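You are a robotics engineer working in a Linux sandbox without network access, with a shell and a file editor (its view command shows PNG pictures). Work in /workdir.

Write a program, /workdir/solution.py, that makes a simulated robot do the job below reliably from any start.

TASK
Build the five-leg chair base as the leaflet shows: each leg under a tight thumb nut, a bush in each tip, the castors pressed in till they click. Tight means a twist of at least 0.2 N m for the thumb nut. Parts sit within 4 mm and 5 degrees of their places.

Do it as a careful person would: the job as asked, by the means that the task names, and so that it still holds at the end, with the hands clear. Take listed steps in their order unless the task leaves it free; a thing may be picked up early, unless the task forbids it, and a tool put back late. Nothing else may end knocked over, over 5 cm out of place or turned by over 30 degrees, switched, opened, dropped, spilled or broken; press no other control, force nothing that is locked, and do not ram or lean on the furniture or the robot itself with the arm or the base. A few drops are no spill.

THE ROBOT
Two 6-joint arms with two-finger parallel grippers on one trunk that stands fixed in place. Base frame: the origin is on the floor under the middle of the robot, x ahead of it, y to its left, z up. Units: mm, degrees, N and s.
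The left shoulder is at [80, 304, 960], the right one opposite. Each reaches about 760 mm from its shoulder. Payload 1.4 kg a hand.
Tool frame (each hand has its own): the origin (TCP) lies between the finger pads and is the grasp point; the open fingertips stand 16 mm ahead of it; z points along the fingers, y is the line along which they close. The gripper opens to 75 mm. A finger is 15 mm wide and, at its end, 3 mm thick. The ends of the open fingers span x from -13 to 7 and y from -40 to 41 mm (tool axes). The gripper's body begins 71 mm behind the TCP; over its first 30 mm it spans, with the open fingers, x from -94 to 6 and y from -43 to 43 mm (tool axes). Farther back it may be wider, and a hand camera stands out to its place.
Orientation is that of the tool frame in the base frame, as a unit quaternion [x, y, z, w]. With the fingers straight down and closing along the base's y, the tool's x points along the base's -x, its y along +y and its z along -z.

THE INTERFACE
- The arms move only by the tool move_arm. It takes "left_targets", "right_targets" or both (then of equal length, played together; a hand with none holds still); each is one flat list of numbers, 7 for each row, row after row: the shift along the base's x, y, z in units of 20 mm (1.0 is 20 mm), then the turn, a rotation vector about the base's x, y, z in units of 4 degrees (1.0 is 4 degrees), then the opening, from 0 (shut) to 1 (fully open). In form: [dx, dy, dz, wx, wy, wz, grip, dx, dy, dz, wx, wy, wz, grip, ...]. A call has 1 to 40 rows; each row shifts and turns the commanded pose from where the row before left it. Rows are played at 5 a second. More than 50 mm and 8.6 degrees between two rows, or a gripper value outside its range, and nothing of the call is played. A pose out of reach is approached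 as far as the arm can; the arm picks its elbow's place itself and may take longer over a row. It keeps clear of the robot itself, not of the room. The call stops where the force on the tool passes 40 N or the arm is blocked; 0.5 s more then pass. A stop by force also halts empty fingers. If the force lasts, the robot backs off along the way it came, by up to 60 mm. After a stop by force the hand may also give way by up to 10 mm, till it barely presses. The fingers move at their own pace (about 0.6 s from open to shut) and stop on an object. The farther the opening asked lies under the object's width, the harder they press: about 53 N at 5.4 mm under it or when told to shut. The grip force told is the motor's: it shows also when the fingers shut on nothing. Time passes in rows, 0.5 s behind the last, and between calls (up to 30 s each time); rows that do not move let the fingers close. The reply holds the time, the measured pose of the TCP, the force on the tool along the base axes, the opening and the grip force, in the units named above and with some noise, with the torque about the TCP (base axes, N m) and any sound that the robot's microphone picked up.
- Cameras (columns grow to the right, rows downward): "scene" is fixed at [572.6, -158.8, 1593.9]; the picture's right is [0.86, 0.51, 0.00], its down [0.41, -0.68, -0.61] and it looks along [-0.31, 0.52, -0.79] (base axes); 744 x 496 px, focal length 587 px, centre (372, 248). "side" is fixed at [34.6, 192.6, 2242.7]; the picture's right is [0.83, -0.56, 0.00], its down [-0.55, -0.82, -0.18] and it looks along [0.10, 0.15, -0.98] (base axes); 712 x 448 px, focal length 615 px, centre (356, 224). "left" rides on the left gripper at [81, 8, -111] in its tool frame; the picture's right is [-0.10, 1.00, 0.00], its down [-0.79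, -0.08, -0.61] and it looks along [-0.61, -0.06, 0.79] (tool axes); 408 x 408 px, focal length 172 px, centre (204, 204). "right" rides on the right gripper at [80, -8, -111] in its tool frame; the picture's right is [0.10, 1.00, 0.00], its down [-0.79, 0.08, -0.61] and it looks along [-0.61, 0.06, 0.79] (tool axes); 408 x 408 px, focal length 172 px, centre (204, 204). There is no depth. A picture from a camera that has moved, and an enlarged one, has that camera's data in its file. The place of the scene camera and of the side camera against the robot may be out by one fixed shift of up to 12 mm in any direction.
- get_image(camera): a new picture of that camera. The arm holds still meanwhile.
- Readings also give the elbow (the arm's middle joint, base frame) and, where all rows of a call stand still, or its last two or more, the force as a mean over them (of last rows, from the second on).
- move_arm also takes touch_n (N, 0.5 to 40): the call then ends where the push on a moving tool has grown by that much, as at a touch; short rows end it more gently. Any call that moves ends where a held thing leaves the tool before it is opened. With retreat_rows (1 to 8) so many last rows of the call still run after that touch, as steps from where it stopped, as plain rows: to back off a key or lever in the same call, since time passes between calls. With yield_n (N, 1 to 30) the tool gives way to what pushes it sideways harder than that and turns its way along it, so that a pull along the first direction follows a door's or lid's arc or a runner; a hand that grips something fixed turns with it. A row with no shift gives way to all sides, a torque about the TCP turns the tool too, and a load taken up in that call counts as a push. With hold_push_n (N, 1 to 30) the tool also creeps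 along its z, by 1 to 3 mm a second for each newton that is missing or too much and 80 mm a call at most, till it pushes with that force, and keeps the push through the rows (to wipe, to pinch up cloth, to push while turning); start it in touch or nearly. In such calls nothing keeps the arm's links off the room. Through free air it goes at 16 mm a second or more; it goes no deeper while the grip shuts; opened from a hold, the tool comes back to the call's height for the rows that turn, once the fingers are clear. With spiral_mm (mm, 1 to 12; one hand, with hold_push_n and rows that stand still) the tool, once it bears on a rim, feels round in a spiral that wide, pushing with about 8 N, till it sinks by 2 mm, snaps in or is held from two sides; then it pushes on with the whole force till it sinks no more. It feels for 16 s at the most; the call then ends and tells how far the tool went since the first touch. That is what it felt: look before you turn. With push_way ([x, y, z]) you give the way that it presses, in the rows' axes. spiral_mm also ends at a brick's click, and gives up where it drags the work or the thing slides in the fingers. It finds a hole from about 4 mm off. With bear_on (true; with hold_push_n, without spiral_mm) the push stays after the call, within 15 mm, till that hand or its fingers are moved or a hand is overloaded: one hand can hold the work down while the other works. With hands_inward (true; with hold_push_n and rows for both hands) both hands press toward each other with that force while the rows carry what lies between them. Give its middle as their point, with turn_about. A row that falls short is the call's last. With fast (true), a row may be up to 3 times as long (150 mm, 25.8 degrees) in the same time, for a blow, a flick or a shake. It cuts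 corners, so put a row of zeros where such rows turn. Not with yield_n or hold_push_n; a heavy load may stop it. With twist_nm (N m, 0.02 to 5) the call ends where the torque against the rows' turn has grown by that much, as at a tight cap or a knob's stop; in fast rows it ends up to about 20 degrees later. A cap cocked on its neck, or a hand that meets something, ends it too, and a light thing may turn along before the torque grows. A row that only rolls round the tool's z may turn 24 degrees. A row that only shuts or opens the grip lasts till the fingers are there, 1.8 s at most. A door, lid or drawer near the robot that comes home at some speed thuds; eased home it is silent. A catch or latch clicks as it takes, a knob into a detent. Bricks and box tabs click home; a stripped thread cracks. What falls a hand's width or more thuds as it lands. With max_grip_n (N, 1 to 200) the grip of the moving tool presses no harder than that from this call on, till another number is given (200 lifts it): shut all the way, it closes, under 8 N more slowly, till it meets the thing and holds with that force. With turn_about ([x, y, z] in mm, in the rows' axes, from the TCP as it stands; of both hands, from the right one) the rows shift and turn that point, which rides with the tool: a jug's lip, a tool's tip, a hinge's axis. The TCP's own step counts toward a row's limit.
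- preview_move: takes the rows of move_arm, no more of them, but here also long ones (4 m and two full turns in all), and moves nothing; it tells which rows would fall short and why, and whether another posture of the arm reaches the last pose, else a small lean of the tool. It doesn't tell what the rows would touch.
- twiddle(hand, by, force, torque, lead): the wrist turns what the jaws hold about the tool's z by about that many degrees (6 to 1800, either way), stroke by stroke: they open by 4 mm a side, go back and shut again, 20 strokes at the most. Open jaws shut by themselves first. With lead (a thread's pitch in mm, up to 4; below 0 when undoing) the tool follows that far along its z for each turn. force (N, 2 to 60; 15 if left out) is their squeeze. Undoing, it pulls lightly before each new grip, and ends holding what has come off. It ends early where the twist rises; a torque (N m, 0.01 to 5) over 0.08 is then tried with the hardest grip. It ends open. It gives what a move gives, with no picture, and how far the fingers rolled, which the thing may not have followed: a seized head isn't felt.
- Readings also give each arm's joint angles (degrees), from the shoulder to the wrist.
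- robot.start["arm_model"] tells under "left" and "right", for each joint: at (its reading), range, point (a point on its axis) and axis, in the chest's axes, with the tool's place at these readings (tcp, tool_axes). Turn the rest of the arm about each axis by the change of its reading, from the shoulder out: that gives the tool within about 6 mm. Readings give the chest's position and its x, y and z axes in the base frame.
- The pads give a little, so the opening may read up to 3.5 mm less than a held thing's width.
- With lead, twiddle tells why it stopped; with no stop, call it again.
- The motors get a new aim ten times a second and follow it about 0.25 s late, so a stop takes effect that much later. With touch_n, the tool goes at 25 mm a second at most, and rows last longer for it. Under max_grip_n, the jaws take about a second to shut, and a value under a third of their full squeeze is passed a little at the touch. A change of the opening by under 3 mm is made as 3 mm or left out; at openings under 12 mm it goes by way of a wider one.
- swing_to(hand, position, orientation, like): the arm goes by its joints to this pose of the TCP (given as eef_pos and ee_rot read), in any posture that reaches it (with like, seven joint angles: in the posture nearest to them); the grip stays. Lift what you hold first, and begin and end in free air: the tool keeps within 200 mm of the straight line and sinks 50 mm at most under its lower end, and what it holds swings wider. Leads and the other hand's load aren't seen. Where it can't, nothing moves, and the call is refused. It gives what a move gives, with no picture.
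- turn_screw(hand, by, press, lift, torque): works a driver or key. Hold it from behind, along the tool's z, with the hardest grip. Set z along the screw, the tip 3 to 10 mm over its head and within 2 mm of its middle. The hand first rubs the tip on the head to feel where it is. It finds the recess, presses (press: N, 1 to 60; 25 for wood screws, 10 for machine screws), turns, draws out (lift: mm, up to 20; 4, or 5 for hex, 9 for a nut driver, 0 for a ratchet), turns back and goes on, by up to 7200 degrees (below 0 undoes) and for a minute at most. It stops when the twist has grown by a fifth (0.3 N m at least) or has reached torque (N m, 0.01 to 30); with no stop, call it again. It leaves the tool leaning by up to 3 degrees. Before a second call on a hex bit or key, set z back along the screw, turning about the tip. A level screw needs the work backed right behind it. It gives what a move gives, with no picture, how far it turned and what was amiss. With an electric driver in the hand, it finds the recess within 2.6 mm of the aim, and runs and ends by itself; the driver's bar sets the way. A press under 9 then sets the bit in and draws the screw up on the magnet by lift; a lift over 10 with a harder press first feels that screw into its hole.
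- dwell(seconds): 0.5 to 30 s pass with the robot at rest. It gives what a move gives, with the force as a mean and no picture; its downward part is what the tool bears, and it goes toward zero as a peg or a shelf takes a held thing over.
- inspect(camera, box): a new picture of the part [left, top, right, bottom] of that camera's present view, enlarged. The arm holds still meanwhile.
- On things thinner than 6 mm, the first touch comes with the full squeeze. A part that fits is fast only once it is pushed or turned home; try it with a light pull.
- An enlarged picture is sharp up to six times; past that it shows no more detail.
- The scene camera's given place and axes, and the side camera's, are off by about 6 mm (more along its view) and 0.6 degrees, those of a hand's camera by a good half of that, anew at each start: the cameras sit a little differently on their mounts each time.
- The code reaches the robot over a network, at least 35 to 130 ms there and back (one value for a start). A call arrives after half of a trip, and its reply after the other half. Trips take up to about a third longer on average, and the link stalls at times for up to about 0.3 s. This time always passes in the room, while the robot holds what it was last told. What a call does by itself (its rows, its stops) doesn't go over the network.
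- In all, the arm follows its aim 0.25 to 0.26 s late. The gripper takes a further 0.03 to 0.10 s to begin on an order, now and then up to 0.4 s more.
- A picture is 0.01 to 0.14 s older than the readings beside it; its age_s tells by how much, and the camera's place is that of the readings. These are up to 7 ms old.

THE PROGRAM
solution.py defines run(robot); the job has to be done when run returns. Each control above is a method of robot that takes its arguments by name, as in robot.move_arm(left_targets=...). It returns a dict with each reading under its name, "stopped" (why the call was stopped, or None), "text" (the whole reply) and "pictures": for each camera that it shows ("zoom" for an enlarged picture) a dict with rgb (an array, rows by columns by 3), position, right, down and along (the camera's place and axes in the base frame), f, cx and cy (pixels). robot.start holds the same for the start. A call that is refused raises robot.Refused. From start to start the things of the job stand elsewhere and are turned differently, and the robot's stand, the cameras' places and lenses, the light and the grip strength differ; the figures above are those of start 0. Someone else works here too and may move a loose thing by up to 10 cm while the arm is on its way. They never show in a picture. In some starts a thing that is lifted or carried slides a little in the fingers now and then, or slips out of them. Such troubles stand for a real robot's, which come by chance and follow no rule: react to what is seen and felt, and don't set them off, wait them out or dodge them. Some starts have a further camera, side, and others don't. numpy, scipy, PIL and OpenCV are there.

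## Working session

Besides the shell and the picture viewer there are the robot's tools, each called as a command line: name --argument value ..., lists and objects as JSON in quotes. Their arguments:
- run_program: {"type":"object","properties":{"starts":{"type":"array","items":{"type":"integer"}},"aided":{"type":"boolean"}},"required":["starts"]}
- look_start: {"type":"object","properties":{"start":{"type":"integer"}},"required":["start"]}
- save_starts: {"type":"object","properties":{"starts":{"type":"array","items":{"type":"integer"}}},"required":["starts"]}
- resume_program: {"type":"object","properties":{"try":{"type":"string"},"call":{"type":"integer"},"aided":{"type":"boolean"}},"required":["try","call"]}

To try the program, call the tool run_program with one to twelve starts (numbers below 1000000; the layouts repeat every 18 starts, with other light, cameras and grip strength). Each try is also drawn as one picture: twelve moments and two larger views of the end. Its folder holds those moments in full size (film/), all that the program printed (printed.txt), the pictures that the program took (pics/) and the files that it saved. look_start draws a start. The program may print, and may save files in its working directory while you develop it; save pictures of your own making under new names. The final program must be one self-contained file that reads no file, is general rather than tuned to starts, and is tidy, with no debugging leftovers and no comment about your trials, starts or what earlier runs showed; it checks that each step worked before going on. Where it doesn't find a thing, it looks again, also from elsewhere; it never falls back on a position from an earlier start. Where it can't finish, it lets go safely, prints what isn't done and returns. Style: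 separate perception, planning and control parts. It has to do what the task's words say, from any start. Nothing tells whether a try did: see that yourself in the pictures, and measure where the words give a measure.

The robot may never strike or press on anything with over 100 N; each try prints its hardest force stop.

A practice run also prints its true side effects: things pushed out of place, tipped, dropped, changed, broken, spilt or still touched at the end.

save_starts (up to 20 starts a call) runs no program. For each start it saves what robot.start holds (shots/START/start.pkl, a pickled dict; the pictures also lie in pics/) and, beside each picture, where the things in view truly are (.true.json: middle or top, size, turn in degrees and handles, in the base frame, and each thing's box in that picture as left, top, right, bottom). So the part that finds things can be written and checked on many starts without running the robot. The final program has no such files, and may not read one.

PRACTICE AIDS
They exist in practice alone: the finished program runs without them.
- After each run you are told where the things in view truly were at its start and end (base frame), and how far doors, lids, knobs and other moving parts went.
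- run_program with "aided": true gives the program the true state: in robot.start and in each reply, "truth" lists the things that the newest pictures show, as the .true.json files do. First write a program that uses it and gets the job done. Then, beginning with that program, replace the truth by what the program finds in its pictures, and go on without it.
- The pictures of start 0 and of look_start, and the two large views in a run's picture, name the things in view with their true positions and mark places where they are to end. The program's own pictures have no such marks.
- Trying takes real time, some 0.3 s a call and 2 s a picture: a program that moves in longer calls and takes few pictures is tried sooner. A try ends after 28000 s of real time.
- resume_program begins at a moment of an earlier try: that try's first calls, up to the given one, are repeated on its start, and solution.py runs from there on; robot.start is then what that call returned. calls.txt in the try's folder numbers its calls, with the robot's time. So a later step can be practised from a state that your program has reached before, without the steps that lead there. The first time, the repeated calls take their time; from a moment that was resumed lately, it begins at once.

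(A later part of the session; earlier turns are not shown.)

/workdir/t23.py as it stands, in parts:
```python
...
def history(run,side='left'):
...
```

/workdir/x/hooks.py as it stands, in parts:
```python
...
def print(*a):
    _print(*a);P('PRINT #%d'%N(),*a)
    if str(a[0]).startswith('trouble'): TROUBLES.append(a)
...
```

```bash
cd /workdir && cat m/30_vision.py; cat t23.py; cat x/hooks.py; cat show.py jl.py
```

```text
# =============================================================================
# Perception: fitting models to the edges in pictures
# =============================================================================

class Camera:
    """The pose of a camera (x right, y down, z ahead), shared by its pictures."""

    def __init__(self, pose):
        self.pose = np.array(pose)

    @property
    def position(self):
        return self.pose[:3, 3]


class Lens:
    """What a camera covers when its picture is not enlarged."""

    def __init__(self, picture):
        self.focal, self.centre = picture["f"], np.array([picture["cx"], picture["cy"]])
        self.size = np.array(picture["rgb"].shape[1::-1])

    def box_round(self, point, radius):
        """The part of the picture that holds a ball round this point (camera frame), if any."""
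        pixel = self.centre + self.focal * point[:2] / max(point[2], 1e-3)
        if (pixel < 0).any() or (pixel > self.size).any():
            return None
        share = np.clip(2 * radius * self.focal * length(point) / point[2] ** 2 / self.size.min(), 1 / 6, 1)
        corner = np.clip(pixel - share * self.size / 2, 0, (1 - share) * self.size)
        return np.r_[corner, corner + share * self.size].tolist()


def stated_camera_pose(picture):
    axes = np.array([picture["right"], picture["down"], picture["along"]], float).T
    return make_pose(picture["position"], Rotation.from_matrix(axes).as_matrix())


class View:
    """One picture, with its brightness and warmth (red over blue) on a log scale."""

    def __init__(self, picture, camera):
        self.camera, self.rgb = camera, picture["rgb"]
        self.focal, self.centre = picture["f"], np.array([picture["cx"], picture["cy"]])
        self.size = np.array(self.rgb.shape[1::-1])
        logs = np.log(self.rgb.astype(np.float32) + 20)
        channels = np.dstack([logs.mean(2), 1.2 * (logs[..., 0] - logs[..., 2])])
        self.channels = cv2.GaussianBlur(channels, (0, 0), 0.7)
        self.hidden = np.zeros(self.rgb.shape[:2], np.uint8)

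    def local(self, points):
        return (points - self.camera.position) @ self.camera.pose[:3, :3]

    def project(self, points):
        """Pixel places of points; those behind the camera land far outside."""
        local = self.local(points)
        return self.centre + self.focal * local[..., :2] / np.maximum(local[..., 2:], 1e-3)

    def on_level(self, pixels, height):
        """The points at that height which show at these pixels."""
        flat = (np.asarray(pixels, float) - self.centre) / self.focal
        rays = np.concatenate([flat, np.ones_like(flat[..., :1])], -1) @ self.camera.pose[:3, :3].T
        drop = np.minimum(rays[..., 2:], -1e-3)
        return self.camera.position + rays * (height - self.camera.position[2]) / drop

    def scale(self, point):
        """Pixels to a millimetre at that point."""
        return self.focal / max(self.local(point)[2], 20.0)

    def shows(self, pixels, border=0):
        inside = ((pixels >= border) & (pixels < self.size - border)).all(-1)
        cells = np.where(inside[..., None], pixels, 0).astype(int)
        return inside & (self.hidden[cells[..., 1], cells[..., 0]] == 0)

    def sample(self, image, pixels):
        """Values of an image of this view's size at pixel places (rows of places)."""
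        places = np.clip(pixels - 0.5, -1e4, 1e4).astype(np.float32)
        return cv2.remap(image, places[..., 0], places[..., 1], cv2.INTER_LINEAR,
                         borderMode=cv2.BORDER_REPLICATE)

    def cover(self, mask, corners, margin):
        """Marks in a mask the convex hull of these points, widened by margin (mm)."""
        corners = corners[self.local(corners)[:, 2] > 15]
        if len(corners) >= 3:
            hull = cv2.convexHull(np.clip(self.project(corners), -3e4, 3e4).astype(np.int32))
            cv2.fillConvexPoly(mask, hull, 1)
            cv2.polylines(mask, [hull], True, 1, int(np.clip(2 * margin * self.scale(corners.mean(0)), 1, 200)))

    def hide(self, corners, margin):
        self.cover(self.hidden, corners, margin)

    def slopes(self):
        return [cv2.Sobel(self.channels, cv2.CV_32F, dx, 1 - dx, scale=0.125) for dx in (1, 0)]

    def responses(self, tolerance):
        """For eight directions, how surely an edge of that direction lies within tolerance (pixels)."""
        slopes = self.slopes()
        across = [length(slopes[0] * np.cos(a) + slopes[1] * np.sin(a)).astype(np.float32)
                  for a in np.radians(22.5 * np.arange(8))]
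        disc = cv2.getStructuringElement(cv2.MORPH_ELLIPSE, (tolerance | 1, tolerance | 1))
        layers = []
        for k in range(8):
            strength = np.clip((across[k] - 1.6 * across[k - 4] - 0.01) / 0.035, 0, 1) * (self.hidden == 0)
            strength = cv2.GaussianBlur(cv2.dilate(strength, disc), (0, 0), 0.4 * tolerance)
            layers.append(strength - 0.7 * cv2.blur(strength, (8 * tolerance + 9,) * 2))
        return np.array(layers, np.float16)

    def agreement(self, points, tangents, tolerance):
        """How well edge points (any array of them) lie on edges; 0 where they do not show."""
        pixels, _, normals = edge_normals(self, points, tangents)
        shown = self.shows(pixels)
        cells = np.where(shown[..., None], pixels, 0).astype(int)
        directions = np.round(heading(normals) / 22.5).astype(int) % 8
        return self.responses(tolerance)[directions, cells[..., 1], cells[..., 0]].astype(np.float32) * shown


def crossing(solid, starts, ways):
    """At which multiples of their ways rays enter and leave a solid (enter >= leave: they miss it)."""
    pose, half, is_round = solid
    starts, ways = (starts - pose[:3, 3]) @ pose[:3, :3], ways @ pose[:3, :3]
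    ways[abs(ways) < 1e-9] = 1e-9
    ends = np.stack([(-half - starts) / ways, (half - starts) / ways])
    enter, leave = ends.min(0).max(1), ends.max(0).min(1)
    if is_round:
        a, b = (ways[:, :2] ** 2).sum(1), (starts[:, :2] * ways[:, :2]).sum(1)
        root = np.sqrt(np.maximum(b * b - a * ((starts[:, :2] ** 2).sum(1) - half[0] ** 2), 0))
        enter, leave = np.maximum(enter, (-b - root) / a), np.minimum(leave, (root - b) / a)
    return enter, leave


def inside(points, solids, margin=0.0):
    """Which of the points lie within margin of one of the solids."""
    result = np.zeros(points.shape[:-1], bool)
    for pose, half, is_round in solids:
        local = (points - pose[:3, 3]) @ pose[:3, :3]
        result |= (abs(local) < half + margin).all(-1) & (length(local[..., :2]) * is_round < half[0] + margin)
    return result


def blocked(points, eye, solids):
    """Which of the points lie behind or inside one of the solids, seen from eye."""
    result = np.zeros(len(points), bool)
    rays = eye - points
    sights = unit(rays)
    for pose, half, is_round in solids:
        offsets = pose[:3, 3] - points
        along = np.maximum((offsets * sights).sum(1), 0)
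        near = np.flatnonzero(~result & ((offsets ** 2).sum(1) - along ** 2 < half @ half))
        if len(near):
            enter, leave = crossing((pose, half - 0.2, is_round), points[near], rays[near])
            result[near] = (leave > np.maximum(enter, 0)) & (enter < 1)
    return result


CHAMFER_DEPTH = 2.0         # an edge sunk this little under a face still shows


def visible_edges(view, body, solids):
    """Edge points and tangents of a body, in its own frame, that show in a view."""
    points, tangents = body.shape.edges(transform(inverse(body.pose), view.camera.position))
    placed = transform(body.pose, points)
    keep = np.flatnonzero(view.shows(view.project(placed), 3))
    nearer = placed[keep] + CHAMFER_DEPTH * unit(view.camera.position - placed[keep])
    keep = keep[~blocked(nearer, view.camera.position, solids)]
    return points[keep], tangents[keep]


def edge_normals(view, points, tangents):
    pixels = view.project(points)
    along = unit(view.project(points + 0.1 * tangents) - pixels)
    return pixels, along, np.stack([-along[..., 1], along[..., 0]], -1)


def match_edges(view, points, tangents, reach):
    """For each model point the edge within reach (pixels) across it: place, normal, weight."""
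    pixels, along, normals = edge_normals(view, points, tangents)
    steps = np.arange(-reach - 1, reach + 1.1, 0.5)
    lines = pixels[:, None] + steps[:, None] * normals[:, None]
    profiles = sum(view.sample(view.channels, lines + aside * along[:, None]) for aside in (-1.5, 0, 1.5)) / 3
    slopes, steps = length(profiles[:, 2:] - profiles[:, :-2]), steps[2:-2]
    before, middle, after = slopes[:, :-2], slopes[:, 1:-1], slopes[:, 2:]
    merit = (middle >= before) * (middle >= after) * np.sqrt(middle) * np.exp(-1.4 * (steps / reach) ** 2)
    best = np.arange(len(points)), merit.argmax(1)
    bend = np.minimum(before[best] - 2 * middle[best] + after[best], -1e-9)
    offsets = steps[best[1]] + np.clip(0.25 * (before[best] - after[best]) / bend, -0.5, 0.5)
    weights = np.clip((middle[best] - 0.02) / 0.05, 0, 1) * (merit[best] > 0)
    return pixels + offsets[:, None] * normals, normals, weights


def loosely(shift_mm, turn_deg):
    return np.diag([shift_mm] * 3 + [turn_deg] * 3).astype(float)


def sliding(shift_mm, turn_deg):
    return np.diag([shift_mm, shift_mm, 0, 0, 0, turn_deg]).astype(float)


def hinged(frame, origin, spreads):
    """The freedom of a body with this origin to shift along and turn about the axes of a frame."""
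    axes = frame[:3, :3]
    levers = np.radians(np.cross(axes.T, origin - frame[:3, 3])).T
    return np.block([[axes, levers], [np.zeros((3, 3)), axes]]) * spreads


class Fit:
    """Moves cameras and bodies until the bodies' edges lie on those in the views.

    freedom maps each camera or body that may move to a 6 x 6 matrix whose columns
    are its likely shifts and turns. Bodies under screens only hide others.
    """

    EDGE_NOISE, SHAPE_NOISE = 0.6, 0.3          # pixels and mm

    def __init__(self, views, bodies, freedom, reaches=(8, 6, 4, 3, 2, 2), screens=()):
        self.views, self.bodies = views, bodies
        self.screens = [body for body in screens if body not in bodies]
        self.columns = {thing: slice(6 * k, 6 * k + 6) for k, thing in enumerate(freedom)}
        self.freedom, self.starts = freedom, {thing: thing.pose for thing in freedom}
        self.state = np.zeros(6 * len(freedom))
        self.information = np.eye(len(self.state))
        for number, reach in enumerate(reaches):
            if number % 2 == 0:
                self._choose_edges()
            matches = self._match(reach)
            for _ in range(3 if freedom else 0):
                self._step(matches, reach)
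        self._rate(self._match(2.5))

    def _choose_edges(self):
        solids = [solid for body in self.bodies + self.screens for solid in body.solids()]
        edges = [(view, body, *visible_edges(view, body, solids))
                 for view in self.views for body in self.bodies]
        self.edges = [entry for entry in edges if len(entry[2])]

    def _match(self, reach):
        return [match_edges(view, transform(body.pose, points), tangents @ body.pose[:3, :3].T, reach)
                for view, body, points, tangents in self.edges]

    def _step(self, matches, reach):
        information, pull = np.eye(len(self.state)), self.state.copy()
        for (view, body, points, _), (places, normals, weights) in zip(self.edges, matches):
            placed = transform(body.pose, points)
            local = view.local(placed)
            misses = ((view.project(placed) - places) * normals).sum(1)
            slopes = np.c_[normals, -(normals * local[:, :2]).sum(1) / local[:, 2]]
            slopes = (slopes * view.focal / local[:, 2:]) @ view.camera.pose[:3, :3].T
            rows = np.zeros((len(points), len(self.state)))
            for thing, sign in ((body, 1), (view.camera, -1)):
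                if thing in self.freedom:
                    turns = np.radians(np.cross(placed - thing.position, slopes))
                    rows[:, self.columns[thing]] = sign * np.c_[slopes, turns] @ self.freedom[thing]
            noise = np.hypot(self.EDGE_NOISE, self.SHAPE_NOISE * view.focal / local[:, 2])
            weights = weights / (1 + (misses / np.maximum(noise, reach / 4)) ** 2) / noise ** 2
            information += rows.T @ (rows * weights[:, None])
            pull += rows.T @ (weights * misses)
        self.state -= np.linalg.solve(information, pull)
        self.information = information
        for thing, start in self.starts.items():
            thing.pose = nudge(self.freedom[thing] @ self.state[self.columns[thing]], start[:3, 3]) @ start

    def _rate(self, matches):
        self.seen = {body: 0 for body in self.bodies}
        self.hits = {body: 0.0 for body in self.bodies}
        for (view, body, points, _), (places, _, weights) in zip(self.edges, matches):
            misses = length(view.project(transform(body.pose, points)) - places)
            tolerance = 0.9 + 0.2 * view.scale(body.position)
            self.seen[body] += len(points)
            self.hits[body] += (weights * (misses < tolerance)).sum()

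    def support(self, body=None):
        """The share of a body's visible edge points (or of all) that lie on an edge."""
        bodies = self.bodies if body is None else [body]
        return sum(self.hits[b] for b in bodies) / max(sum(self.seen[b] for b in bodies), 1)

    def covariance(self, thing):
        columns, freedom = self.columns[thing], self.freedom[thing]
        return freedom @ np.linalg.inv(self.information)[columns, columns] @ freedom.T


def grid(*axes):
    """All combinations of the values of the axes, as one array for each axis."""
    return [values.ravel() for values in np.meshgrid(*axes)]


def find_camera(view, bodies, covariance, screens=()):
    """Fits a view's camera to known bodies, after a search over its turn if that is unsure."""
    camera, start = view.camera, view.camera.pose
    reach = min(2.5 * np.sqrt(np.diag(covariance)[3:].max()), 10.5)
    if reach > 1.5:
        solids = [solid for body in [*bodies, *screens] for solid in body.solids()]
        edges = [(body.pose, *visible_edges(view, body, solids)) for body in bodies]
        points = np.concatenate([transform(pose, points) for pose, points, _ in edges])[::2]
        tangents = np.concatenate([tangents @ pose[:3, :3].T for pose, _, tangents in edges])[::2]
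        steps = np.arange(-reach, reach + 0.1, 1.3)
        turns = Rotation.from_rotvec(np.transpose(grid(steps, steps, steps)), degrees=True).as_matrix()
        scores = view.agreement((points - camera.position) @ turns + camera.position, tangents @ turns, 4).sum(1)
        starts = [make_pose(camera.position, turns[k] @ start[:3, :3]) for k in np.argsort(-scores)[[0, 3, 9]]]
        freedom = loosely(12, 2)
    else:
        starts, freedom = [start], 2 * np.linalg.cholesky(covariance)
    results = []
    for camera.pose in starts:
        results.append((Fit([view], bodies, {camera: freedom}, (9, 7, 5, 4, 3, 2, 2), screens), camera.pose))
    fit, camera.pose = max(results, key=lambda result: sum(result[0].hits.values()))
    return fit
from dev import *
def fine(r,side):
    j=np.delete(np.array(r[side+'_joint angles']),2);pose=make_pose(r[side+'_eef_pos'],Rotation.from_quat(r[side+'_ee_rot']).as_matrix())
    w=np.array([1,1,1,.5,.5,.5]);s=jacobian(side,j)*w[:,None];m=difference(pose,forward(side,j))*w
    return j+np.linalg.solve(s.T@s+np.eye(6),s.T@m)
def history(run,side='left'):
    "per move call: n, commands (joints per row), joints before, after"
    L=loadlog('runs/'+run);q=fine(L[0][2],side);cmd=forward(side,q);out=[]
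    for n,(name,k,r) in enumerate(L):
        if name=='swing_to' and k['hand']==side and 'refused' not in r: cmd=make_pose(k['position'],Rotation.from_quat(k['orientation']).as_matrix())
        if name=='move_arm' and side+'_targets' in k:
            C=[backward(side,cmd)]
            for t in np.reshape(k[side+'_targets'],(-1,7)):
                cmd=nudge(t[:6]*[20,20,20,4,4,4],cmd[:3,3])@cmd;C.append(backward(side,cmd))
            q2=fine(r,side);out.append((n,np.array(C),q,q2,r))
            if r['stopped']: cmd=forward(side,q2)
        if side+'_joint angles' in r: q=fine(r,side)
    return out
if __name__=='__main__':
  ims=[]
  for run in sys.argv[1:]:
    H=history(run);row=[]
    K=[(n,C[2]-C[1],C[1]-q,q2-q) for n,C,q,q2,r in H if len(C)==4 and abs(C[1]-C[3]).max()<1e-3 and abs(C[2]-C[1]).max()>.05]
    for j in (0,2,3,4,5):
        im=np.full((260,300,3),255,np.uint8);cv2.line(im,(0,130),(300,130),(200,200,200));cv2.line(im,(150,0),(150,260),(200,200,200))
        for k in(-2,-1,1,2): cv2.line(im,(150+50*k,0),(150+50*k,260),(230,230,230));cv2.line(im,(0,130+100*k),(300,130+100*k),(230,230,230))
        for n,p,e,m in K: cv2.circle(im,(int(150+50*p[j]),int(130-100*m[j])),2,(int(255*n/H[-1][0]),0,255-int(255*n/H[-1][0])),-1)
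        cv2.putText(im,run[-2:]+' J%d'%(j+1),(5,15),0,.5,(0,0,0));row.append(im)
    ims+=row
  save(ims,cols=5)
_print=print
class Cap(BaseException): pass
TROUBLES=[]
def print(*a):
    _print(*a);P('PRINT #%d'%N(),*a)
    if str(a[0]).startswith('trouble'): TROUBLES.append(a)
def f1(v): return '['+' '.join('%.1f'%x for x in np.ravel(v))+']'
def gd(arm,T):
    q=arm.errors.joints_for(T);return '%s t%.0f J5%+.0f J6%+.0f el%.0f'%(arm.side[0],angle_between(T[:3,2],-UP),q[4]-90,q[5],q[2])
def desc(p): return '%s %s t%.0f %.0f/%.2f'%(p.kind,middle(p).round().astype(int),angle_between(p.pose[:3,2],UP),p.merit,p.support)
def around(cls,name):
    def deco(f):
        old=getattr(cls,name) if cls else globals()[name]
        def new(*a,**k): return f(old,*a,**k)
        setattr(cls,name,new) if cls else globals().__setitem__(name,new)
    return deco
@around(None,'choose_move')
def _(old,scene,arms,kind,places,failures):
    checkpoint(JOB)
    if R.last['time_s']-R.start['time_s']>TMAX or len(TROUBLES)>=TRMAX: raise Cap()
    m=old(scene,arms,kind,places,failures)
    P('MOVE',type(m).__name__,*([desc(m.part),'c%.0f'%getattr(m,'cost',0),gd(m.arm,m.tools[0]),'op%.0f'%m.opening] if m else []));return m
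@after(Workshop,'survey')
def _(r,W,c,*a,**k):
    S=W.scene;P('survey #%d'%N(),len(c),'missing',[S.missing(k) for k in ORDER],'weak',[desc(p) for p in S.loose if p.support<.68])
    if HARD and not hasattr(S,'skip'):
        S.skip=[]
        for kind in ORDER:
            parts=S.supply(kind);pl=Planner(S,list(W.arms.values()),kind,[],False) if 0 else None
            def hard(p):
                d=min(length((middle(p)-shoulder(s))[:2]) for s in MIRROR)
                odd=0 if kind=='leg' and p.pose[2,2]>.9 else 150*(angle_between(p.pose[:3,2],UP)>(60 if kind=='castor' else 20))
                return d+odd+300*(d>640)
            S.skip+=sorted(parts,key=hard)[:max(len(parts)-len(ONLY),0)]
@around(Scene,'supply')
def _(old,S,kind):
    parts=old(S,kind)
    if sys._getframe(2).f_code.co_name!='choose_move': return parts
    return [p for p in parts if p not in getattr(S,'skip',())] or parts
@around(Workshop,'observe')
def _(old,W,arm,free=None,spots=(),screens=()):
    b={x:x.pose for x in(free or{})};t=arm.tool;views,fit=old(W,arm,free,spots,screens)
    LAST[:]=[views,'cam%s '%f1(difference(arm.tool,t))+' '.join('%s %.2f%s'%(x.kind,fit.support(x),f1(difference(x.pose,p)[[0,1,2,5]])) for x,p in b.items())]
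    if not arm.load and SNAP: snap('obs',views,W.scene.bodies())
    return views,fit
LAST=[]
@around(Workshop,'recheck')
def _(old,W,arm,part):
    p=part.pose;r=old(W,arm,part);P('  recheck #%d'%N(),r,'%.2f'%part.support,f1(difference(part.pose,p)),LAST[1] if VERB else '');return r
@around(None,'held_part')
def _(old,views,kind,tool,holds,screens):
    p=old(views,kind,tool,holds,screens)
    if SNAP: snap('held',views,[p]+screens)
    P('  held #%d %.2f'%(N(),p.support),f1(difference(inverse(tool)@p.pose,holds[0])),LAST[1] if VERB else '');return p
@around(None,'occupant')
def _(old,views,scene,kind,place):
    p=old(views,scene,kind,place)
    if SNAP: snap('occ',views,[p]+scene.bodies())
    P('  occupant #%d'%N(),kind,place,'%.2f'%p.support,'home' if scene.is_home(kind,place,p.pose) else 'NOT',f1(np.r_[scene.offset(kind,place,p.pose),difference(p.pose,scene.seat(kind,place))[3:]]),LAST[1] if VERB else '');return p
@around(Arm,'lower')
def _(old,arm,tool,point): old(arm,tool,point);P('  lower #%d'%N(),f1(difference(arm.tool,tool)))
@after(Handler,'grasp')
def _(r,F,pick): P('  grasp','w%.1f/%.1f'%(pick.arm.width,pick.width),*([f1(difference(pick.arm.hold,pick.hold))] if r else['replan']))
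@after(Planner,'destination')
def _(r,pl,arm,*a): P('  dest',r[0],*([r[1][:3,3].round(),'t%.0f'%angle_between(r[1][:3,2],UP),gd(arm,r[1]@inverse(arm.hold))] if r[1] is not None else []))
@after(Arm,'is_caught')
def _(r,arm): P('  caught',r)
@after(Seating,'_sink')
def _(r,F,h,force,stirs): P('  %s #%d h%.1f'%('sink' if stirs else 'peck',N(),r),f1(np.r_[F.offset()[:2],difference(F.arm.tool,F.goal(0))[3:]]),'Fz%.0f'%F.arm.force[2])
TW=[]
@after(Screwing,'_stroke')
def _(r,F,*a): TW.append('%.2f'%F.arm.moment[2])
@around(Screwing,'_tighten')
def _(old,F):
    P('  strokes',*TW);TW.clear();n=len(R.log);s=F.arm.side
    try: old(F)
    finally: P('  tighten',*['%.2f/%.0f'%(r[s+'_moment'][2],r[s+'_joint angles'][6]) for _,_,r in R.log[n+2:] if 'left_moment' in r])
@around(Seating,'_press')
def _(old,F):
    n=len(R.log);s=F.arm.side
    try: old(F)
    finally: P('  press',f1(F.offset()),*['%.0f/%.1f'%(r[s+'_contact_force'][2],r[s+'_eef_pos'][2]) for _,_,r in R.log[n:] if 'left_moment' in r])
@around(Handler,'shift_hub')
def _(old,F,arm,way):
    n=len(R.log);h=F.scene.hub.pose;checkpoint(JOB)
    try: old(F,arm,way)
    finally: P('hub',f1(way),f1(difference(F.scene.hub.pose,h)),*['%.0f,%.0f/%.0f,%.0f'%(length(r['left_contact_force'][:2]),r['left_contact_force'][2],r['left_eef_pos'][0],r['left_eef_pos'][2]) for _,_,r in R.log[n:] if r.get('left_finger_force',0)>20])
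def truths(W):
    T={}
    if 'truth' not in R.start: return
    for name,(lens,cam) in W.fixed.items():
        for k in range(5):
            box=lens.box_round(transform(inverse(cam.pose),transform(W.scene.hub.pose@turn_z(72*k),[110,0,40])),120)
            if box:
                for t in R.inspect(camera=name,box=box)['truth']: T[t['name'],tuple(t['centre'])]=t
    dump('truth.pkl',list(T.values()))
import sys
VERB=0;RESUME=None;ONLY=None;HARD=False;TMAX=5000;TRMAX=10;SNAP=True
@around(Scene,'open_places')
def _(old,S,kind):
    if not ONLY: return old(S,kind)
    if not hasattr(S,'only'):
        order=np.argsort([-length(transform(S.hub.pose@turn_z(72*k),[188,0,0])-shoulder('left')) for k in PLACES]);S.only=[order[k] for k in ONLY]
    return [p for p in old(S,kind) if p in S.only]
def main(R):
    global JOB,BASE
    try:
        if RESUME:
            import glob
            BASE=RESUME[1];JOB=undump(glob.glob(f'/workdir/runs/{RESUME[0]}/ck_{RESUME[1]}.pkl')[0]);JOB.scene.settle()
            if not JOB.scene.fitted: JOB.place_hub()
            JOB.work()
        else:
            JOB=Job(R);JOB.do()
    except (Trouble,R.Refused) as t: print('gave up',t)
    except Cap: print('capped')
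    JOB.finish();truths(JOB.shop)
import sys,re
f=sys.argv[1];a=int(sys.argv[2]) if len(sys.argv)>2 else 0;b=int(sys.argv[3]) if len(sys.argv)>3 else 10**9
n=0;prev=None;c=0
for l in open(f'runs/{f}/out.txt'):
    m=re.search(r'(?:#|CK )(\d+)',l)
    if m:n=int(m.group(1))
    if not a<=n<=b: continue
    l=l.rstrip().replace('; the commanded pose is now the measured one','').replace('stopped in ','').replace(' hand)',')').replace('-0.0 ','0 ').replace(' 0.0',' 0').replace('[0.0','[0')
    k=re.sub(r'[\d.]+','',l) if '!!' in l else None
    if k and k==prev: c+=1;continue
    if c: print('   (x%d)'%c);c=0
    prev=k;print(l[:230])
import pickle,sys,numpy as np,glob
np.set_printoptions(precision=1,suppress=True,linewidth=250)
d=glob.glob('runs/'+sys.argv[1]+'*')[0];log=pickle.load(open(d+'/log.pkl','rb'));base=int(sys.argv[4]) if len(sys.argv)>4 else 0
s=sys.argv[5] if len(sys.argv)>5 else 'left'
for n in range(int(sys.argv[2]),int(sys.argv[3])+1):
    name,k,r=log[n-base]
    if 'time_s' not in r or name in('get_image','inspect'): print(n,name);continue
    t=np.reshape(k.get(s+'_targets',np.zeros(7)),(-1,7))
    print(n,len(t),'d',(t[:,:6].sum(0)*[20,20,20,4,4,4]),'p',np.array(r[s+'_eef_pos']),'q',np.array(r[s+'_joint angles']),'F',np.round(r[s+'_contact_force']).astype(int),(r['stopped'] or '')[15:50])
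```

```bash
cd /workdir && cat dev.py | head -80; cat build.py; cat x/*.py | wc -l; ls x; python show.py 034_start52 100 460
```

```text
import glob,pickle,numpy as np,cv2,os,json,sys
from PIL import Image
_src=''.join(open(f).read() for f in sorted(glob.glob('/workdir/m/*.py')))+'\n'+open('/workdir/devrun.py').read()
_f='/workdir/v/_all.py';open(_f,'w').write(_src)
exec(compile(_src,_f,'exec'))
P=print
def save(ims,name='a',gamma=1,cols=99):
    rows=[side_by_side(ims[k:k+cols]) for k in range(0,len(ims),cols)];w=max(r.shape[1] for r in rows)
    im=np.vstack([np.pad(r,((0,0),(0,w-r.shape[1]),(0,0))) for r in rows])
    Image.fromarray((255*(im/255.)**gamma).astype(np.uint8)).save(f'/workdir/v/{name}.png')
def rundir(start,run='*'): return sorted(glob.glob(f'/workdir/runs/{run}_start{start}'))[-1]
def loadlog(run): return pickle.load(open(run+'/log.pkl','rb'))
def rd(f): return np.array(Image.open(f).convert('RGB'))
def truth_of(s):
    T={}
    for f in glob.glob(f'/workdir/shots/{s%18}/pics/*.true.json')+glob.glob(f'/workdir/shots/{s%18+18}/pics/*.true.json'):
        for t in json.load(open(f))['things']: T[(t['name'],tuple(t['centre']))]=t
    return list(T.values())
def start_of(s): return pickle.load(open(f'/workdir/shots/{s}/start.pkl','rb'))
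_cams={}
def mkview(d):
    v=View(d,_cams.setdefault(d['pose'].tobytes(),Camera(d['pose'])));v.hidden=d['hidden'];return v
def tiles_of(s):
    W,out=undump(sorted(glob.glob(f'/workdir/runs/*_start{s}/tiles.pkl'))[-1]);W.scene.settle();return W,out
_idx={};_logs={}
def pic(run,n):
    d=f'/workdir/runs/{run}'
    if run not in _idx:
        _logs[run]=loadlog(d);_idx[run]=[(f,json.load(open(f))) for f in glob.glob(d+'/pics/*.json') if 'true' not in f]
    base=0 if _logs[run][0][2]['time_s']<1 else min(int(f.split('ck_')[1][:-4]) for f in glob.glob(d+'/ck_*'))
    name,p=list(_logs[run][n-base][2]['pictures'].items())[0]
    f=min(_idx[run],key=lambda e:abs(np.array(e[1]['position'])-p['position']).sum()+abs(e[1]['f']-p['f'])+abs(e[1]['cx']-p['cx'])+abs(e[1]['cy']-p['cy'])+50*abs(e[1].get('age_s',0)-p.get('age_s',0)))[0]
    return dict(p,rgb=rd(f[:-4]+'png'))
def job_before(run,n):
    k=max(k for k in(int(f.split('ck_')[1][:-4]) for f in glob.glob(f'/workdir/runs/{run}/ck_*')) if k<=n)
    J=undump(f'/workdir/runs/{run}/ck_{k}.pkl');J.scene.settle();return J
def views_at(run,n,side='left',J=None):
    "the views of the observation that ended at call n, with the arm as it was"
    J=J or job_before(run,n);pic(run,n);L=_logs[run];m=n
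    base=0 if L[0][2]['time_s']<1 else min(int(f.split('ck_')[1][:-4]) for f in glob.glob(f'/workdir/runs/{run}/ck_*'))
    while L[m-base][0]!='get_image': m-=1
    side=L[m-base][1]['camera'];arm=J.shop.arms[side];k=m
    while 'left_eef_pos' not in L[k-base][2]: k-=1
    arm.take_readings(L[k-base][2]);arm.correction=np.eye(4)
    w=arm.view(pic(run,m));return J,arm,[w]+[arm.view(pic(run,k),w.camera) for k in range(m+1,n+1)]
import sys,glob,os
src=''.join(open(f).read() for f in sorted(glob.glob('/workdir/m/*.py')))
if len(sys.argv)>1: src+='\n'+open('/workdir/devrun.py').read()+'\n'+''.join(open(f).read()+'\n' for f in sys.argv[1:])
open('/workdir/solution.py','w').write(src)
compile(src,'solution.py','exec')
132
hooks.py
o.py
old
s1.py
survey #105 8 missing [0, 0, 0, 0] weak []
CK 105 t186 cpu61
  lower #110 [0.1 0.9 -0.5 0.3 0.1 0.3]
hub [-108.0 54.0 0] [-105.1 53.3 0 0 0 -3.2] 0,-0/549,800 18,-5/547,800 16,-7/546,800 6,-8/546,800 15,-8/542,800 18,-8/528,800 18,-8/515,800 18,-7/501,800 16,-8/488,800 15,-8/472,800 15,-8/456,800 15,-8/440,799 4,1/443,799 3,1/443
CK 128 t245 cpu62
MOVE Pick leg [587 504 754] t0 104/0.96 c28 l t50 J5+51 J6+73 el28 op43
  recheck #131 True 0.98 [1.6 0.9 0 0 0 0.1]
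  lower #136 [-0.8 -2.4 0.5 0.5 0.1 -0.1]
  grasp w24.6/24.8 [-1.0 0 2.1 0 0.6 0]
  held #141 0.64 [0.3 -0.3 -1.0 0.3 0 -0.9]
  dest None [453.   4. 743.] t0 l t51 J5+51 J6+70 el77
  held #145 0.69 [0.6 0.3 -0.9 0.1 0 -0.3]
  lower #154 [0.1 0.3 -0.3 -0.3 -0.2 -0.1]
  recheck #159 True 0.87 [1.3 0.1 0 0 0 -0.1]
CK 159 t287 cpu64
MOVE Pick leg [454   5 754] t0 104/0.87 c3 l t10 J5-6 J6-114 el37 op43
  recheck #162 True 0.99 [-2.2 -1.0 0 0 0 0.1]
  lower #167 [0.2 1.2 -0.2 -0.1 0.1 0.3]
  grasp w24.4/24.8 [-1.1 0 0.5 0 0.1 0]
  held #172 0.98 [1.6 0 -1.5 0.2 0.1 0.1]
  dest 2 [541. 137. 769.] t0 l t10 J5-1 J6-17 el66
  held #176 0.99 [0 0 0.1 0.1 -0.1 -0.1]
  held #180 0.99 [0 0 0 0 0 -0.0]
  held #191 0.99 [0 0 0 0 0 -0.0]
  held #201 0.99 [0 0 0 0 0 -0.0]
  peck #204 h34.5 [-2.5 0.1 0.4 0.6 0.1] Fz3
  held #208 0.98 [0.2 0 -0.1 0 0.2 0]
  held #215 1.00 [0 0.1 0 -0.2 0 0]
  held #225 1.00 [0 0 0 0.1 0 -0.0]
  held #238 0.99 [0.1 0.1 0 -0.2 0 0.1]
  peck #247 h35.7 [-4.4 1.4 0.6 0.4 -0.4] Fz4
  held #251 1.00 [0.1 0 0 -0.1 0.1 0]
  held #263 0.99 [-0.1 0 0.1 0 0 0]
  peck #265 h34.6 [1.6 -2.3 -0.1 -0.8 0] Fz0
  held #269 0.97 [0.2 0.1 0 -0.1 0.3 0]
  held #278 0.99 [-0.1 -0.1 0.2 0.2 -0.1 -0.1]
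  held #284 0.99 [0 0 0 0.1 0 -0.0]
  peck #286 h34.5 [1.2 0.9 0 -0.2 -0.2] Fz3
  held #290 1.00 [0 0 0.1 0 0.1 -0.0]
  held #300 1.00 [0 0 0.1 0 0 0]
  held #308 0.99 [0.1 0 -0.1 0.1 0 -0.0]
  held #313 0.98 [0 0 0.1 0 0 0]
  peck #322 h34.9 [-2.2 -2.0 0.6 -0.2 -0.2] Fz1
  held #326 0.99 [0.1 0 0 0 0.2 -0.0]
  held #340 0.99 [0 0 0.1 0 0.1 0]
  held #349 0.99 [0 0 0 -0.1 0 0]
  held #360 0.99 [0 0 0 0 0 -0.0]
  peck #369 h34.9 [-4.0 3.8 0.5 -0.1 -0.2] Fz5
  held #373 0.99 [0.1 0 0 -0.1 0.1 0]
  held #379 1.00 [0 0 0 0 0 0]
  held #383 1.00 [0 0 0 0 0 -0.0]
  held #390 0.99 [0 0 0 0 0 -0.0]
  peck #393 h34.1 [3.8 -3.6 0.3 0 -0.1] Fz2
  held #397 0.99 [0.4 0.1 -0.2 -0.2 0.3 0]
  held #409 1.00 [0.1 0.2 -0.1 -0.5 0.1 -0.1]
  held #420 0.94 [0.2 0.4 -0.2 -0.3 0 -0.3]
  held #429 0.98 [0 1.3 -0.8 -1.3 -0.4 -0.8]
  peck #437 h42.1 [-18.9 8.2 0 0.2 -2.4] Fz-1
PRINT #438 trouble: the leg does not find its way in
  held #444 0.67 [0.8 1.3 0.7 -0.6 0.4 -2.6]
  dest None [453.   4. 743.] t0 l t13 J5+14 J6+64 el70
  held #448 0.74 [1.0 -2.1 -0.6 -1.0 -1.3 -1.7]
  lower #457 [2.7 -4.4 -0.3 -0.9 -0.3 0]
```

```bash
cd /workdir && cat > t24.py <<'E'
from t23 import *
np.set_printoptions(precision=2,suppress=True,linewidth=250,sign=' ',floatmode='fixed')
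H=history(sys.argv[1],sys.argv[4] if len(sys.argv)>4 else 'left')
a,b=int(sys.argv[2]),int(sys.argv[3])
s=sys.argv[4] if len(sys.argv)>4 else 'left'
for n,C,q,q2,r in H:
    if a<=n<=b:
        pk=(C[1:]-q);i=abs(pk).argmax(0);pk=pk[i,np.arange(6)]
        print(n,len(C)-1,'peak',pk,'end',C[-1]-q2,'moved',q2-q,'F',np.round(r[s+'_contact_force']).astype(int),'q',q2.round().astype(int) if len(C)>8 else '')
E
python t24.py 034_start52 165 260
```

```text
165 3 peak [ 0.04  0.35 -0.68 -1.67 -1.89  0.09] end [ 0.08  0.51 -1.02  1.70  0.44  0.08] moved [-0.04 -0.16  0.34 -1.06 -0.17  0.01] F [ 6 -4  1] q 
166 3 peak [ 0.04  0.35 -0.68  2.51 -2.10  0.09] end [ 0.06  0.19 -0.30 -0.18  0.48  0.08] moved [-0.02  0.16 -0.38  0.82 -0.21  0.01] F [-9  5 -1] q 
167 4 peak [ 0.04  2.50 -0.68  0.64  0.28  0.09] end [ 0.08  1.66 -0.74  0.59  0.27  0.10] moved [-0.03  0.84  0.06  0.05  0.01 -0.01] F [-6  4  2] q 
168 3 peak [ 0.04  0.35 -0.68  0.64  0.28  0.09] end [ 0.06  0.42 -0.73  0.66  0.20  0.18] moved [-0.02 -0.07  0.05 -0.02  0.07 -0.09] F [-1  1  0] q 
169 9 peak [-0.20 -3.73 -3.48  5.93  0.28 -0.18] end [-0.02 -1.77 -2.67  1.37  0.27 -0.16] moved [-0.18 -1.96 -0.81  4.56  0.01 -0.01] F [-3  0 -6] q [  35   69   38   81   83 -113]
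173 21 peak [-16.06 -18.75  20.94 -19.40   7.03  96.37] end [ 0.83 -2.11 -0.01 -0.42 -0.10  0.88] moved [-16.89 -16.64  20.95 -18.98   7.13  95.49] F [ 5 -1 -4] q [ 18  52  59  62  90 -18]
177 6 peak [ 2.23 -2.10  1.93 -2.91 -1.76  0.99] end [ 0.44 -1.91 -0.32 -0.41 -0.74  0.56] moved [ 1.80 -0.19  2.25 -2.50 -1.03  0.43] F [14 -4 -1] q 
181 3 peak [ 0.26 -1.93 -0.97  0.38 -0.04  0.19] end [ 0.28 -1.94 -0.91  0.34 -0.12  0.19] moved [-0.02  0.01 -0.06  0.04  0.08  0.00] F [ 8 -3 -3] q 
182 3 peak [ 0.26 -2.19 -0.97  0.38 -0.04  0.19] end [ 0.28 -2.22 -0.87  0.09 -0.07  0.20] moved [-0.02  0.03 -0.09  0.29  0.03 -0.01] F [ 3 -1 -5] q 
183 4 peak [ 0.26 -2.41 -0.97  0.38 -0.04  0.19] end [ 0.22 -2.01 -1.07  0.45 -0.14  0.19] moved [ 0.04 -0.40  0.10 -0.08  0.10  0.01] F [ 9 -2 -3] q 
184 3 peak [-0.94 -0.29 -0.97 -3.20 -1.95  0.19] end [ 0.25 -0.37 -0.94  1.21  0.16  0.22] moved [ 0.01  0.08 -0.03 -0.84 -0.20 -0.02] F [ 3  1 -1] q 
185 3 peak [-1.25 -0.29 -0.97 -1.24 -0.04  0.19] end [ 0.25 -0.39 -0.78 -0.25 -0.03  0.16] moved [ 0.01  0.10 -0.18  0.62 -0.01  0.03] F [-9  4 -3] q 
186 3 peak [-1.57 -0.29 -0.97 -2.50  1.07  0.19] end [ 0.36 -0.28 -0.95  0.38 -0.07  0.21] moved [-0.10 -0.02 -0.01 -0.00  0.03 -0.02] F [-6  3 -4] q 
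187 3 peak [-1.76 -0.29 -0.97 -2.77  1.08  0.19] end [ 0.46 -0.30 -1.00  0.42 -0.14  0.19] moved [-0.20  0.01  0.03 -0.04  0.10  0.00] F [-4  2 -3] q 
188 3 peak [-1.65 -0.29 -0.97 -3.06 -0.04  0.19] end [ 0.69 -0.39  0.16 -0.08 -0.05  0.18] moved [-0.43  0.09 -1.13  0.45  0.00  0.01] F [-10   5  -3] q 
192 3 peak [ 1.75 -0.29 -0.97 -3.19 -0.04  0.19] end [-0.29 -0.30 -0.76  0.30 -0.01  0.19] moved [ 0.55  0.01 -0.21  0.08 -0.03 -0.00] F [-8  1 -3] q 
193 3 peak [ 0.26 -0.29 -0.97 -2.66  2.01  0.19] end [ 0.04 -0.26 -0.98  0.31 -0.53  0.18] moved [ 0.22 -0.03  0.02  0.07  0.49  0.01] F [-8  2 -4] q 
194 3 peak [-1.50 -0.29 -0.97 -3.36 -2.19  0.19] end [ 0.42 -0.29 -0.98  0.57  0.33  0.22] moved [-0.16 -0.01  0.01 -0.19 -0.37 -0.03] F [-4  3 -3] q 
195 3 peak [-1.61 -0.29  1.14 -3.08 -1.52  0.19] end [ 0.58 -0.28 -0.95  0.57  0.16  0.18] moved [-0.32 -0.01 -0.01 -0.20 -0.21  0.01] F [-4  2 -3] q 
196 3 peak [ 0.26 -0.29 -0.97  0.38  1.69  0.19] end [ 0.13 -0.32 -0.98 -0.21 -0.34  0.19] moved [ 0.13  0.02  0.01  0.59  0.30 -0.00] F [-2  1 -2] q 
197 3 peak [-1.42 -0.29  1.31 -3.94 -0.04  0.19] end [ 0.30 -0.23 -1.07  1.05 -0.13  0.17] moved [-0.04 -0.06  0.10 -0.67  0.09  0.02] F [ 0  0 -2] q 
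198 3 peak [ 0.26 -0.29 -0.97  0.38  1.69  0.19] end [ 0.25 -0.34 -0.88 -0.22 -0.43  0.19] moved [ 0.01  0.05 -0.08  0.60  0.38 -0.00] F [-2  2 -3] q 
202 4 peak [-0.19 -1.71  1.16 -1.27 -1.39 -0.56] end [-0.03 -1.51  0.09 -0.58 -0.91 -0.46] moved [-0.16 -0.20  1.07 -0.68 -0.48 -0.10] F [10 -5 -1] q 
203 5 peak [ 0.26  2.96 -0.84  0.38 -0.04  0.19] end [ 0.09  2.07 -0.93  0.34 -0.15  0.11] moved [ 0.17  0.89  0.09  0.04  0.11  0.08] F [-8  3  3] q 
204 3 peak [ 0.25 -1.36  1.37 -2.25 -1.27  0.05] end [ 0.25 -0.98  0.83 -1.78 -1.08  0.05] moved [ 0.01 -0.38  0.54 -0.47 -0.19  0.01] F [12 -3  3] q 
205 3 peak [ 0.26 -2.05 -0.84  0.38 -0.04  0.19] end [ 0.24 -2.00 -0.82  0.37 -0.22  0.19] moved [ 0.02 -0.05 -0.02  0.00  0.18  0.00] F [ 7 -3 -2] q 
209 3 peak [ 0.26 -2.08 -0.84  0.38 -0.04  0.19] end [ 0.26 -2.02 -0.88  0.37 -0.04  0.19] moved [ 0.00 -0.06  0.03  0.01 -0.00  0.00] F [ 5 -1 -4] q 
210 4 peak [ 0.26 -2.45 -0.84  0.38 -0.04  0.19] end [ 0.26 -2.03 -0.86  0.26 -0.04  0.20] moved [ 0.00 -0.42  0.01  0.12  0.00 -0.01] F [ 7 -2 -4] q 
211 3 peak [-1.49 -0.29  1.58 -3.30 -1.83 -1.21] end [ 0.41 -0.42 -0.91  0.31  0.13  0.20] moved [-0.15  0.13  0.07  0.07 -0.17 -0.01] F [-5  2 -3] q 
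212 3 peak [-1.28 -0.29  1.70 -3.54 -1.57 -1.44] end [ 0.33 -0.18 -1.03  0.94  0.07  0.29] moved [-0.07 -0.11  0.18 -0.56 -0.11 -0.09] F [ 6 -2 -1] q 
216 3 peak [ 0.26 -0.29 -0.84  0.91  1.24  0.19] end [ 0.25 -0.27 -0.97  0.20 -0.22  0.21] moved [ 0.01 -0.02  0.13  0.18  0.18 -0.02] F [ 9 -3  0] q 
217 3 peak [ 0.26 -0.29 -0.84 -2.47  1.23  0.19] end [ 0.33 -0.25 -1.53  1.47 -0.16  0.18] moved [-0.07 -0.04  0.68 -1.10  0.12  0.01] F [ 9 -3 -1] q 
218 3 peak [ 0.26 -0.29 -0.84  1.44 -1.33  0.19] end [ 0.23 -0.39 -0.73  0.29 -0.01  0.18] moved [ 0.03  0.10 -0.12  0.09 -0.03  0.01] F [-2  1 -3] q 
219 3 peak [ 0.26 -0.29 -0.84  1.72 -0.04  0.19] end [ 0.22 -0.29 -0.81  0.40 -0.06  0.20] moved [ 0.05 -0.01 -0.03 -0.03  0.02 -0.00] F [ 0  0 -3] q 
220 3 peak [ 0.26 -0.29 -0.84  2.13  1.05  0.19] end [ 0.27 -0.34 -0.75  0.29 -0.04  0.20] moved [-0.01  0.05 -0.09  0.09  0.00 -0.00] F [-4  2 -3] q 
221 3 peak [ 0.26 -0.29 -0.84  2.44  1.12  0.19] end [ 0.26 -0.28 -0.85  0.36 -0.04  0.19] moved [ 0.00 -0.02  0.01  0.02 -0.00  0.00] F [-6  2 -3] q 
222 3 peak [ 0.26 -0.29 -0.84  2.69  1.25  0.19] end [ 0.24 -0.30 -0.80  0.33 -0.03  0.19] moved [ 0.02  0.01 -0.04  0.05 -0.01  0.00] F [-6  3 -3] q 
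226 3 peak [ 0.26 -2.15 -0.84  0.38 -0.04  0.19] end [ 0.20 -2.02 -0.92  0.28 -0.05  0.18] moved [ 0.07 -0.13  0.08  0.10  0.01  0.02] F [-2  1 -4] q 
227 4 peak [ 0.26 -2.48 -0.84  0.38 -0.04  0.19] end [ 0.17 -2.46 -0.79  0.33 -0.05  0.20] moved [ 0.09 -0.02 -0.05  0.05  0.01 -0.01] F [ 4 -1 -4] q 
228 5 peak [ 0.26 -2.80 -0.84  0.38 -0.04  0.19] end [ 0.23 -2.32 -0.84  0.18 -0.04  0.21] moved [ 0.03 -0.48  0.00  0.20 -0.00 -0.02] F [ 4 -2 -4] q 
229 3 peak [ 0.26 -0.29 -0.84 -2.13  2.45  0.19] end [ 0.28 -0.35 -0.81  0.34 -0.66  0.18] moved [-0.02  0.06 -0.03  0.04  0.62  0.01] F [-2  0 -2] q 
230 3 peak [-1.57 -0.29 -0.84 -2.62 -3.65 -1.56] end [ 0.57 -0.28 -0.87  0.66  0.68  0.51] moved [-0.31 -0.01  0.02 -0.29 -0.72 -0.31] F [ 2  0 -1] q 
231 3 peak [ 0.26 -0.29 -0.84  2.32 -2.24  0.19] end [ 0.23 -0.39 -0.70 -0.58  0.23  0.18] moved [ 0.03  0.10 -0.15  0.96 -0.28  0.01] F [-7  3 -3] q 
232 3 peak [-1.23 -0.29 -0.84 -3.81 -2.01  0.19] end [ 0.32 -0.20 -0.97  1.15  0.30  0.17] moved [-0.06 -0.09  0.13 -0.77 -0.34  0.02] F [ 0  0  0] q 
233 3 peak [ 0.26 -0.29 -0.84 -2.04  1.31  0.19] end [ 0.23 -0.31 -0.80  0.54 -0.27  0.22] moved [ 0.03  0.01 -0.05 -0.16  0.23 -0.03] F [ 0  2 -1] q 
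234 3 peak [ 0.26 -0.29 -0.84  2.07  1.19  0.19] end [ 0.26 -0.29 -0.86 -0.64 -0.14  0.19] moved [ 0.00 -0.00  0.02  1.02  0.10 -0.00] F [-1  0 -2] q 
235 3 peak [-1.20 -0.29 -0.84 -3.92 -1.39  0.19] end [ 0.18 -0.25 -0.92  1.37 -0.02  0.17] moved [ 0.08 -0.05  0.07 -0.99 -0.02  0.02] F [ 6 -1  1] q 
239 3 peak [ 0.26 -0.29 -0.84 -1.97  1.45  0.19] end [ 0.10 -0.28 -0.87  0.76 -0.34  0.19] moved [ 0.16 -0.01  0.02 -0.38  0.30 -0.00] F [ 0  1 -2] q 
240 3 peak [-1.64 -0.29 -0.84  0.38 -2.70  0.19] end [ 0.40 -0.31 -0.85  0.27  0.54  0.22] moved [-0.14  0.02  0.01  0.11 -0.58 -0.02] F [ 6 -1  0] q 
241 3 peak [ 0.26 -0.29 -0.84  0.38  2.28  0.19] end [ 0.21 -0.30 -0.81  0.32 -0.62  0.17] moved [ 0.05  0.01 -0.03  0.06  0.58  0.03] F [ 0  1 -1] q 
242 3 peak [-1.65 -0.29 -0.84 -1.50 -2.52  0.19] end [ 0.49 -0.25 -0.92  0.67  0.34  0.20] moved [-0.22 -0.04  0.08 -0.29 -0.38 -0.01] F [ 7 -1 -1] q 
243 3 peak [ 0.26 -0.29 -0.84  2.00 -0.04  0.19] end [ 0.22 -0.33 -0.80  0.03  0.07  0.18] moved [ 0.04  0.04 -0.04  0.35 -0.12  0.01] F [ 0  1 -1] q 
244 3 peak [ 0.26 -0.29 -0.84 -1.08  1.25  0.19] end [ 0.22 -0.36 -0.79  0.57 -0.16  0.22] moved [ 0.05  0.06 -0.05 -0.19  0.12 -0.03] F [-3  1 -3] q 
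245 3 peak [ 0.26 -0.29 -0.84  1.52  1.56  0.19] end [ 0.27 -0.25 -0.88 -0.08 -0.15  0.19] moved [-0.01 -0.05  0.03  0.45  0.10  0.01] F [ 2 -2 -1] q 
246 4 peak [ 0.26  2.62 -0.84  0.38 -0.04  0.19] end [ 0.21  2.21 -1.12  0.35 -0.03  0.18] moved [ 0.05  0.41  0.27  0.03 -0.02  0.02] F [-3  1  3] q 
247 3 peak [ 0.04  0.24  0.83 -1.90 -1.36  0.38] end [ 0.06  0.35  0.71 -1.78 -1.26  0.39] moved [-0.02 -0.11  0.12 -0.12 -0.10 -0.00] F [ 9 -3  4] q 
248 3 peak [ 0.26 -1.89 -0.84  0.38 -0.04  0.19] end [ 0.24 -1.86 -0.81  0.39 -0.14  0.19] moved [ 0.02 -0.03 -0.03 -0.02  0.10  0.00] F [ 6 -2 -4] q 
252 3 peak [ 0.26 -2.07 -0.84  0.38 -0.04  0.19] end [ 0.31 -1.94 -0.87  0.39 -0.03  0.20] moved [-0.05 -0.13  0.03 -0.01 -0.01 -0.01] F [ 8 -4 -3] q 
253 4 peak [ 0.26 -2.29 -0.84  0.38 -0.04  0.19] end [ 0.25 -2.31 -0.73  0.06 -0.06  0.19] moved [ 0.02  0.02 -0.12  0.32  0.02  0.00] F [ 4 -1 -4] q 
254 4 peak [ 0.26 -2.51 -0.84  0.38 -0.04  0.19] end [ 0.26 -2.09 -0.98  0.47 -0.04  0.19] moved [-0.00 -0.42  0.13 -0.09 -0.00 -0.00] F [ 6 -2 -3] q 
255 3 peak [ 0.26 -0.29 -2.80 -3.01 -2.53  1.54] end [ 0.24 -0.33 -0.77  1.12  0.37  0.08] moved [ 0.02  0.03 -0.07 -0.74 -0.41  0.11] F [ 3 -1 -1] q 
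256 3 peak [ 0.26 -0.29 -2.94 -1.73 -1.60  1.57] end [ 0.21 -0.33 -0.79  0.45  0.07 -0.11] moved [ 0.06  0.04 -0.05 -0.08 -0.11  0.30] F [ 1  1 -1] q 
257 3 peak [ 0.26 -0.29 -3.10 -1.82 -0.04  0.19] end [ 0.27 -0.21 -1.06  0.78 -0.07  0.20] moved [-0.01 -0.08  0.22 -0.40  0.03 -0.01] F [ 9 -3 -1] q 
258 3 peak [ 0.26 -0.29 -0.84 -1.70 -0.04  0.19] end [ 0.27 -0.36 -0.93  0.66 -0.02  0.19] moved [-0.01  0.06  0.09 -0.29 -0.02  0.00] F [ 2 -1 -1] q 
259 3 peak [ 0.26 -0.29 -0.84 -1.20 -0.04  0.19] end [ 0.24 -0.29 -0.85  0.37 -0.06  0.19] moved [ 0.02 -0.00  0.01  0.01  0.02  0.00] F [-1  0 -2] q 
260 3 peak [ 0.26 -0.29 -0.84 -1.40  1.14  0.19] end [ 0.26 -0.29 -0.84  0.48 -0.14  0.19] moved [ 0.00  0.00 -0.00 -0.10  0.10 -0.00] F [ 2  0 -2] q 
```

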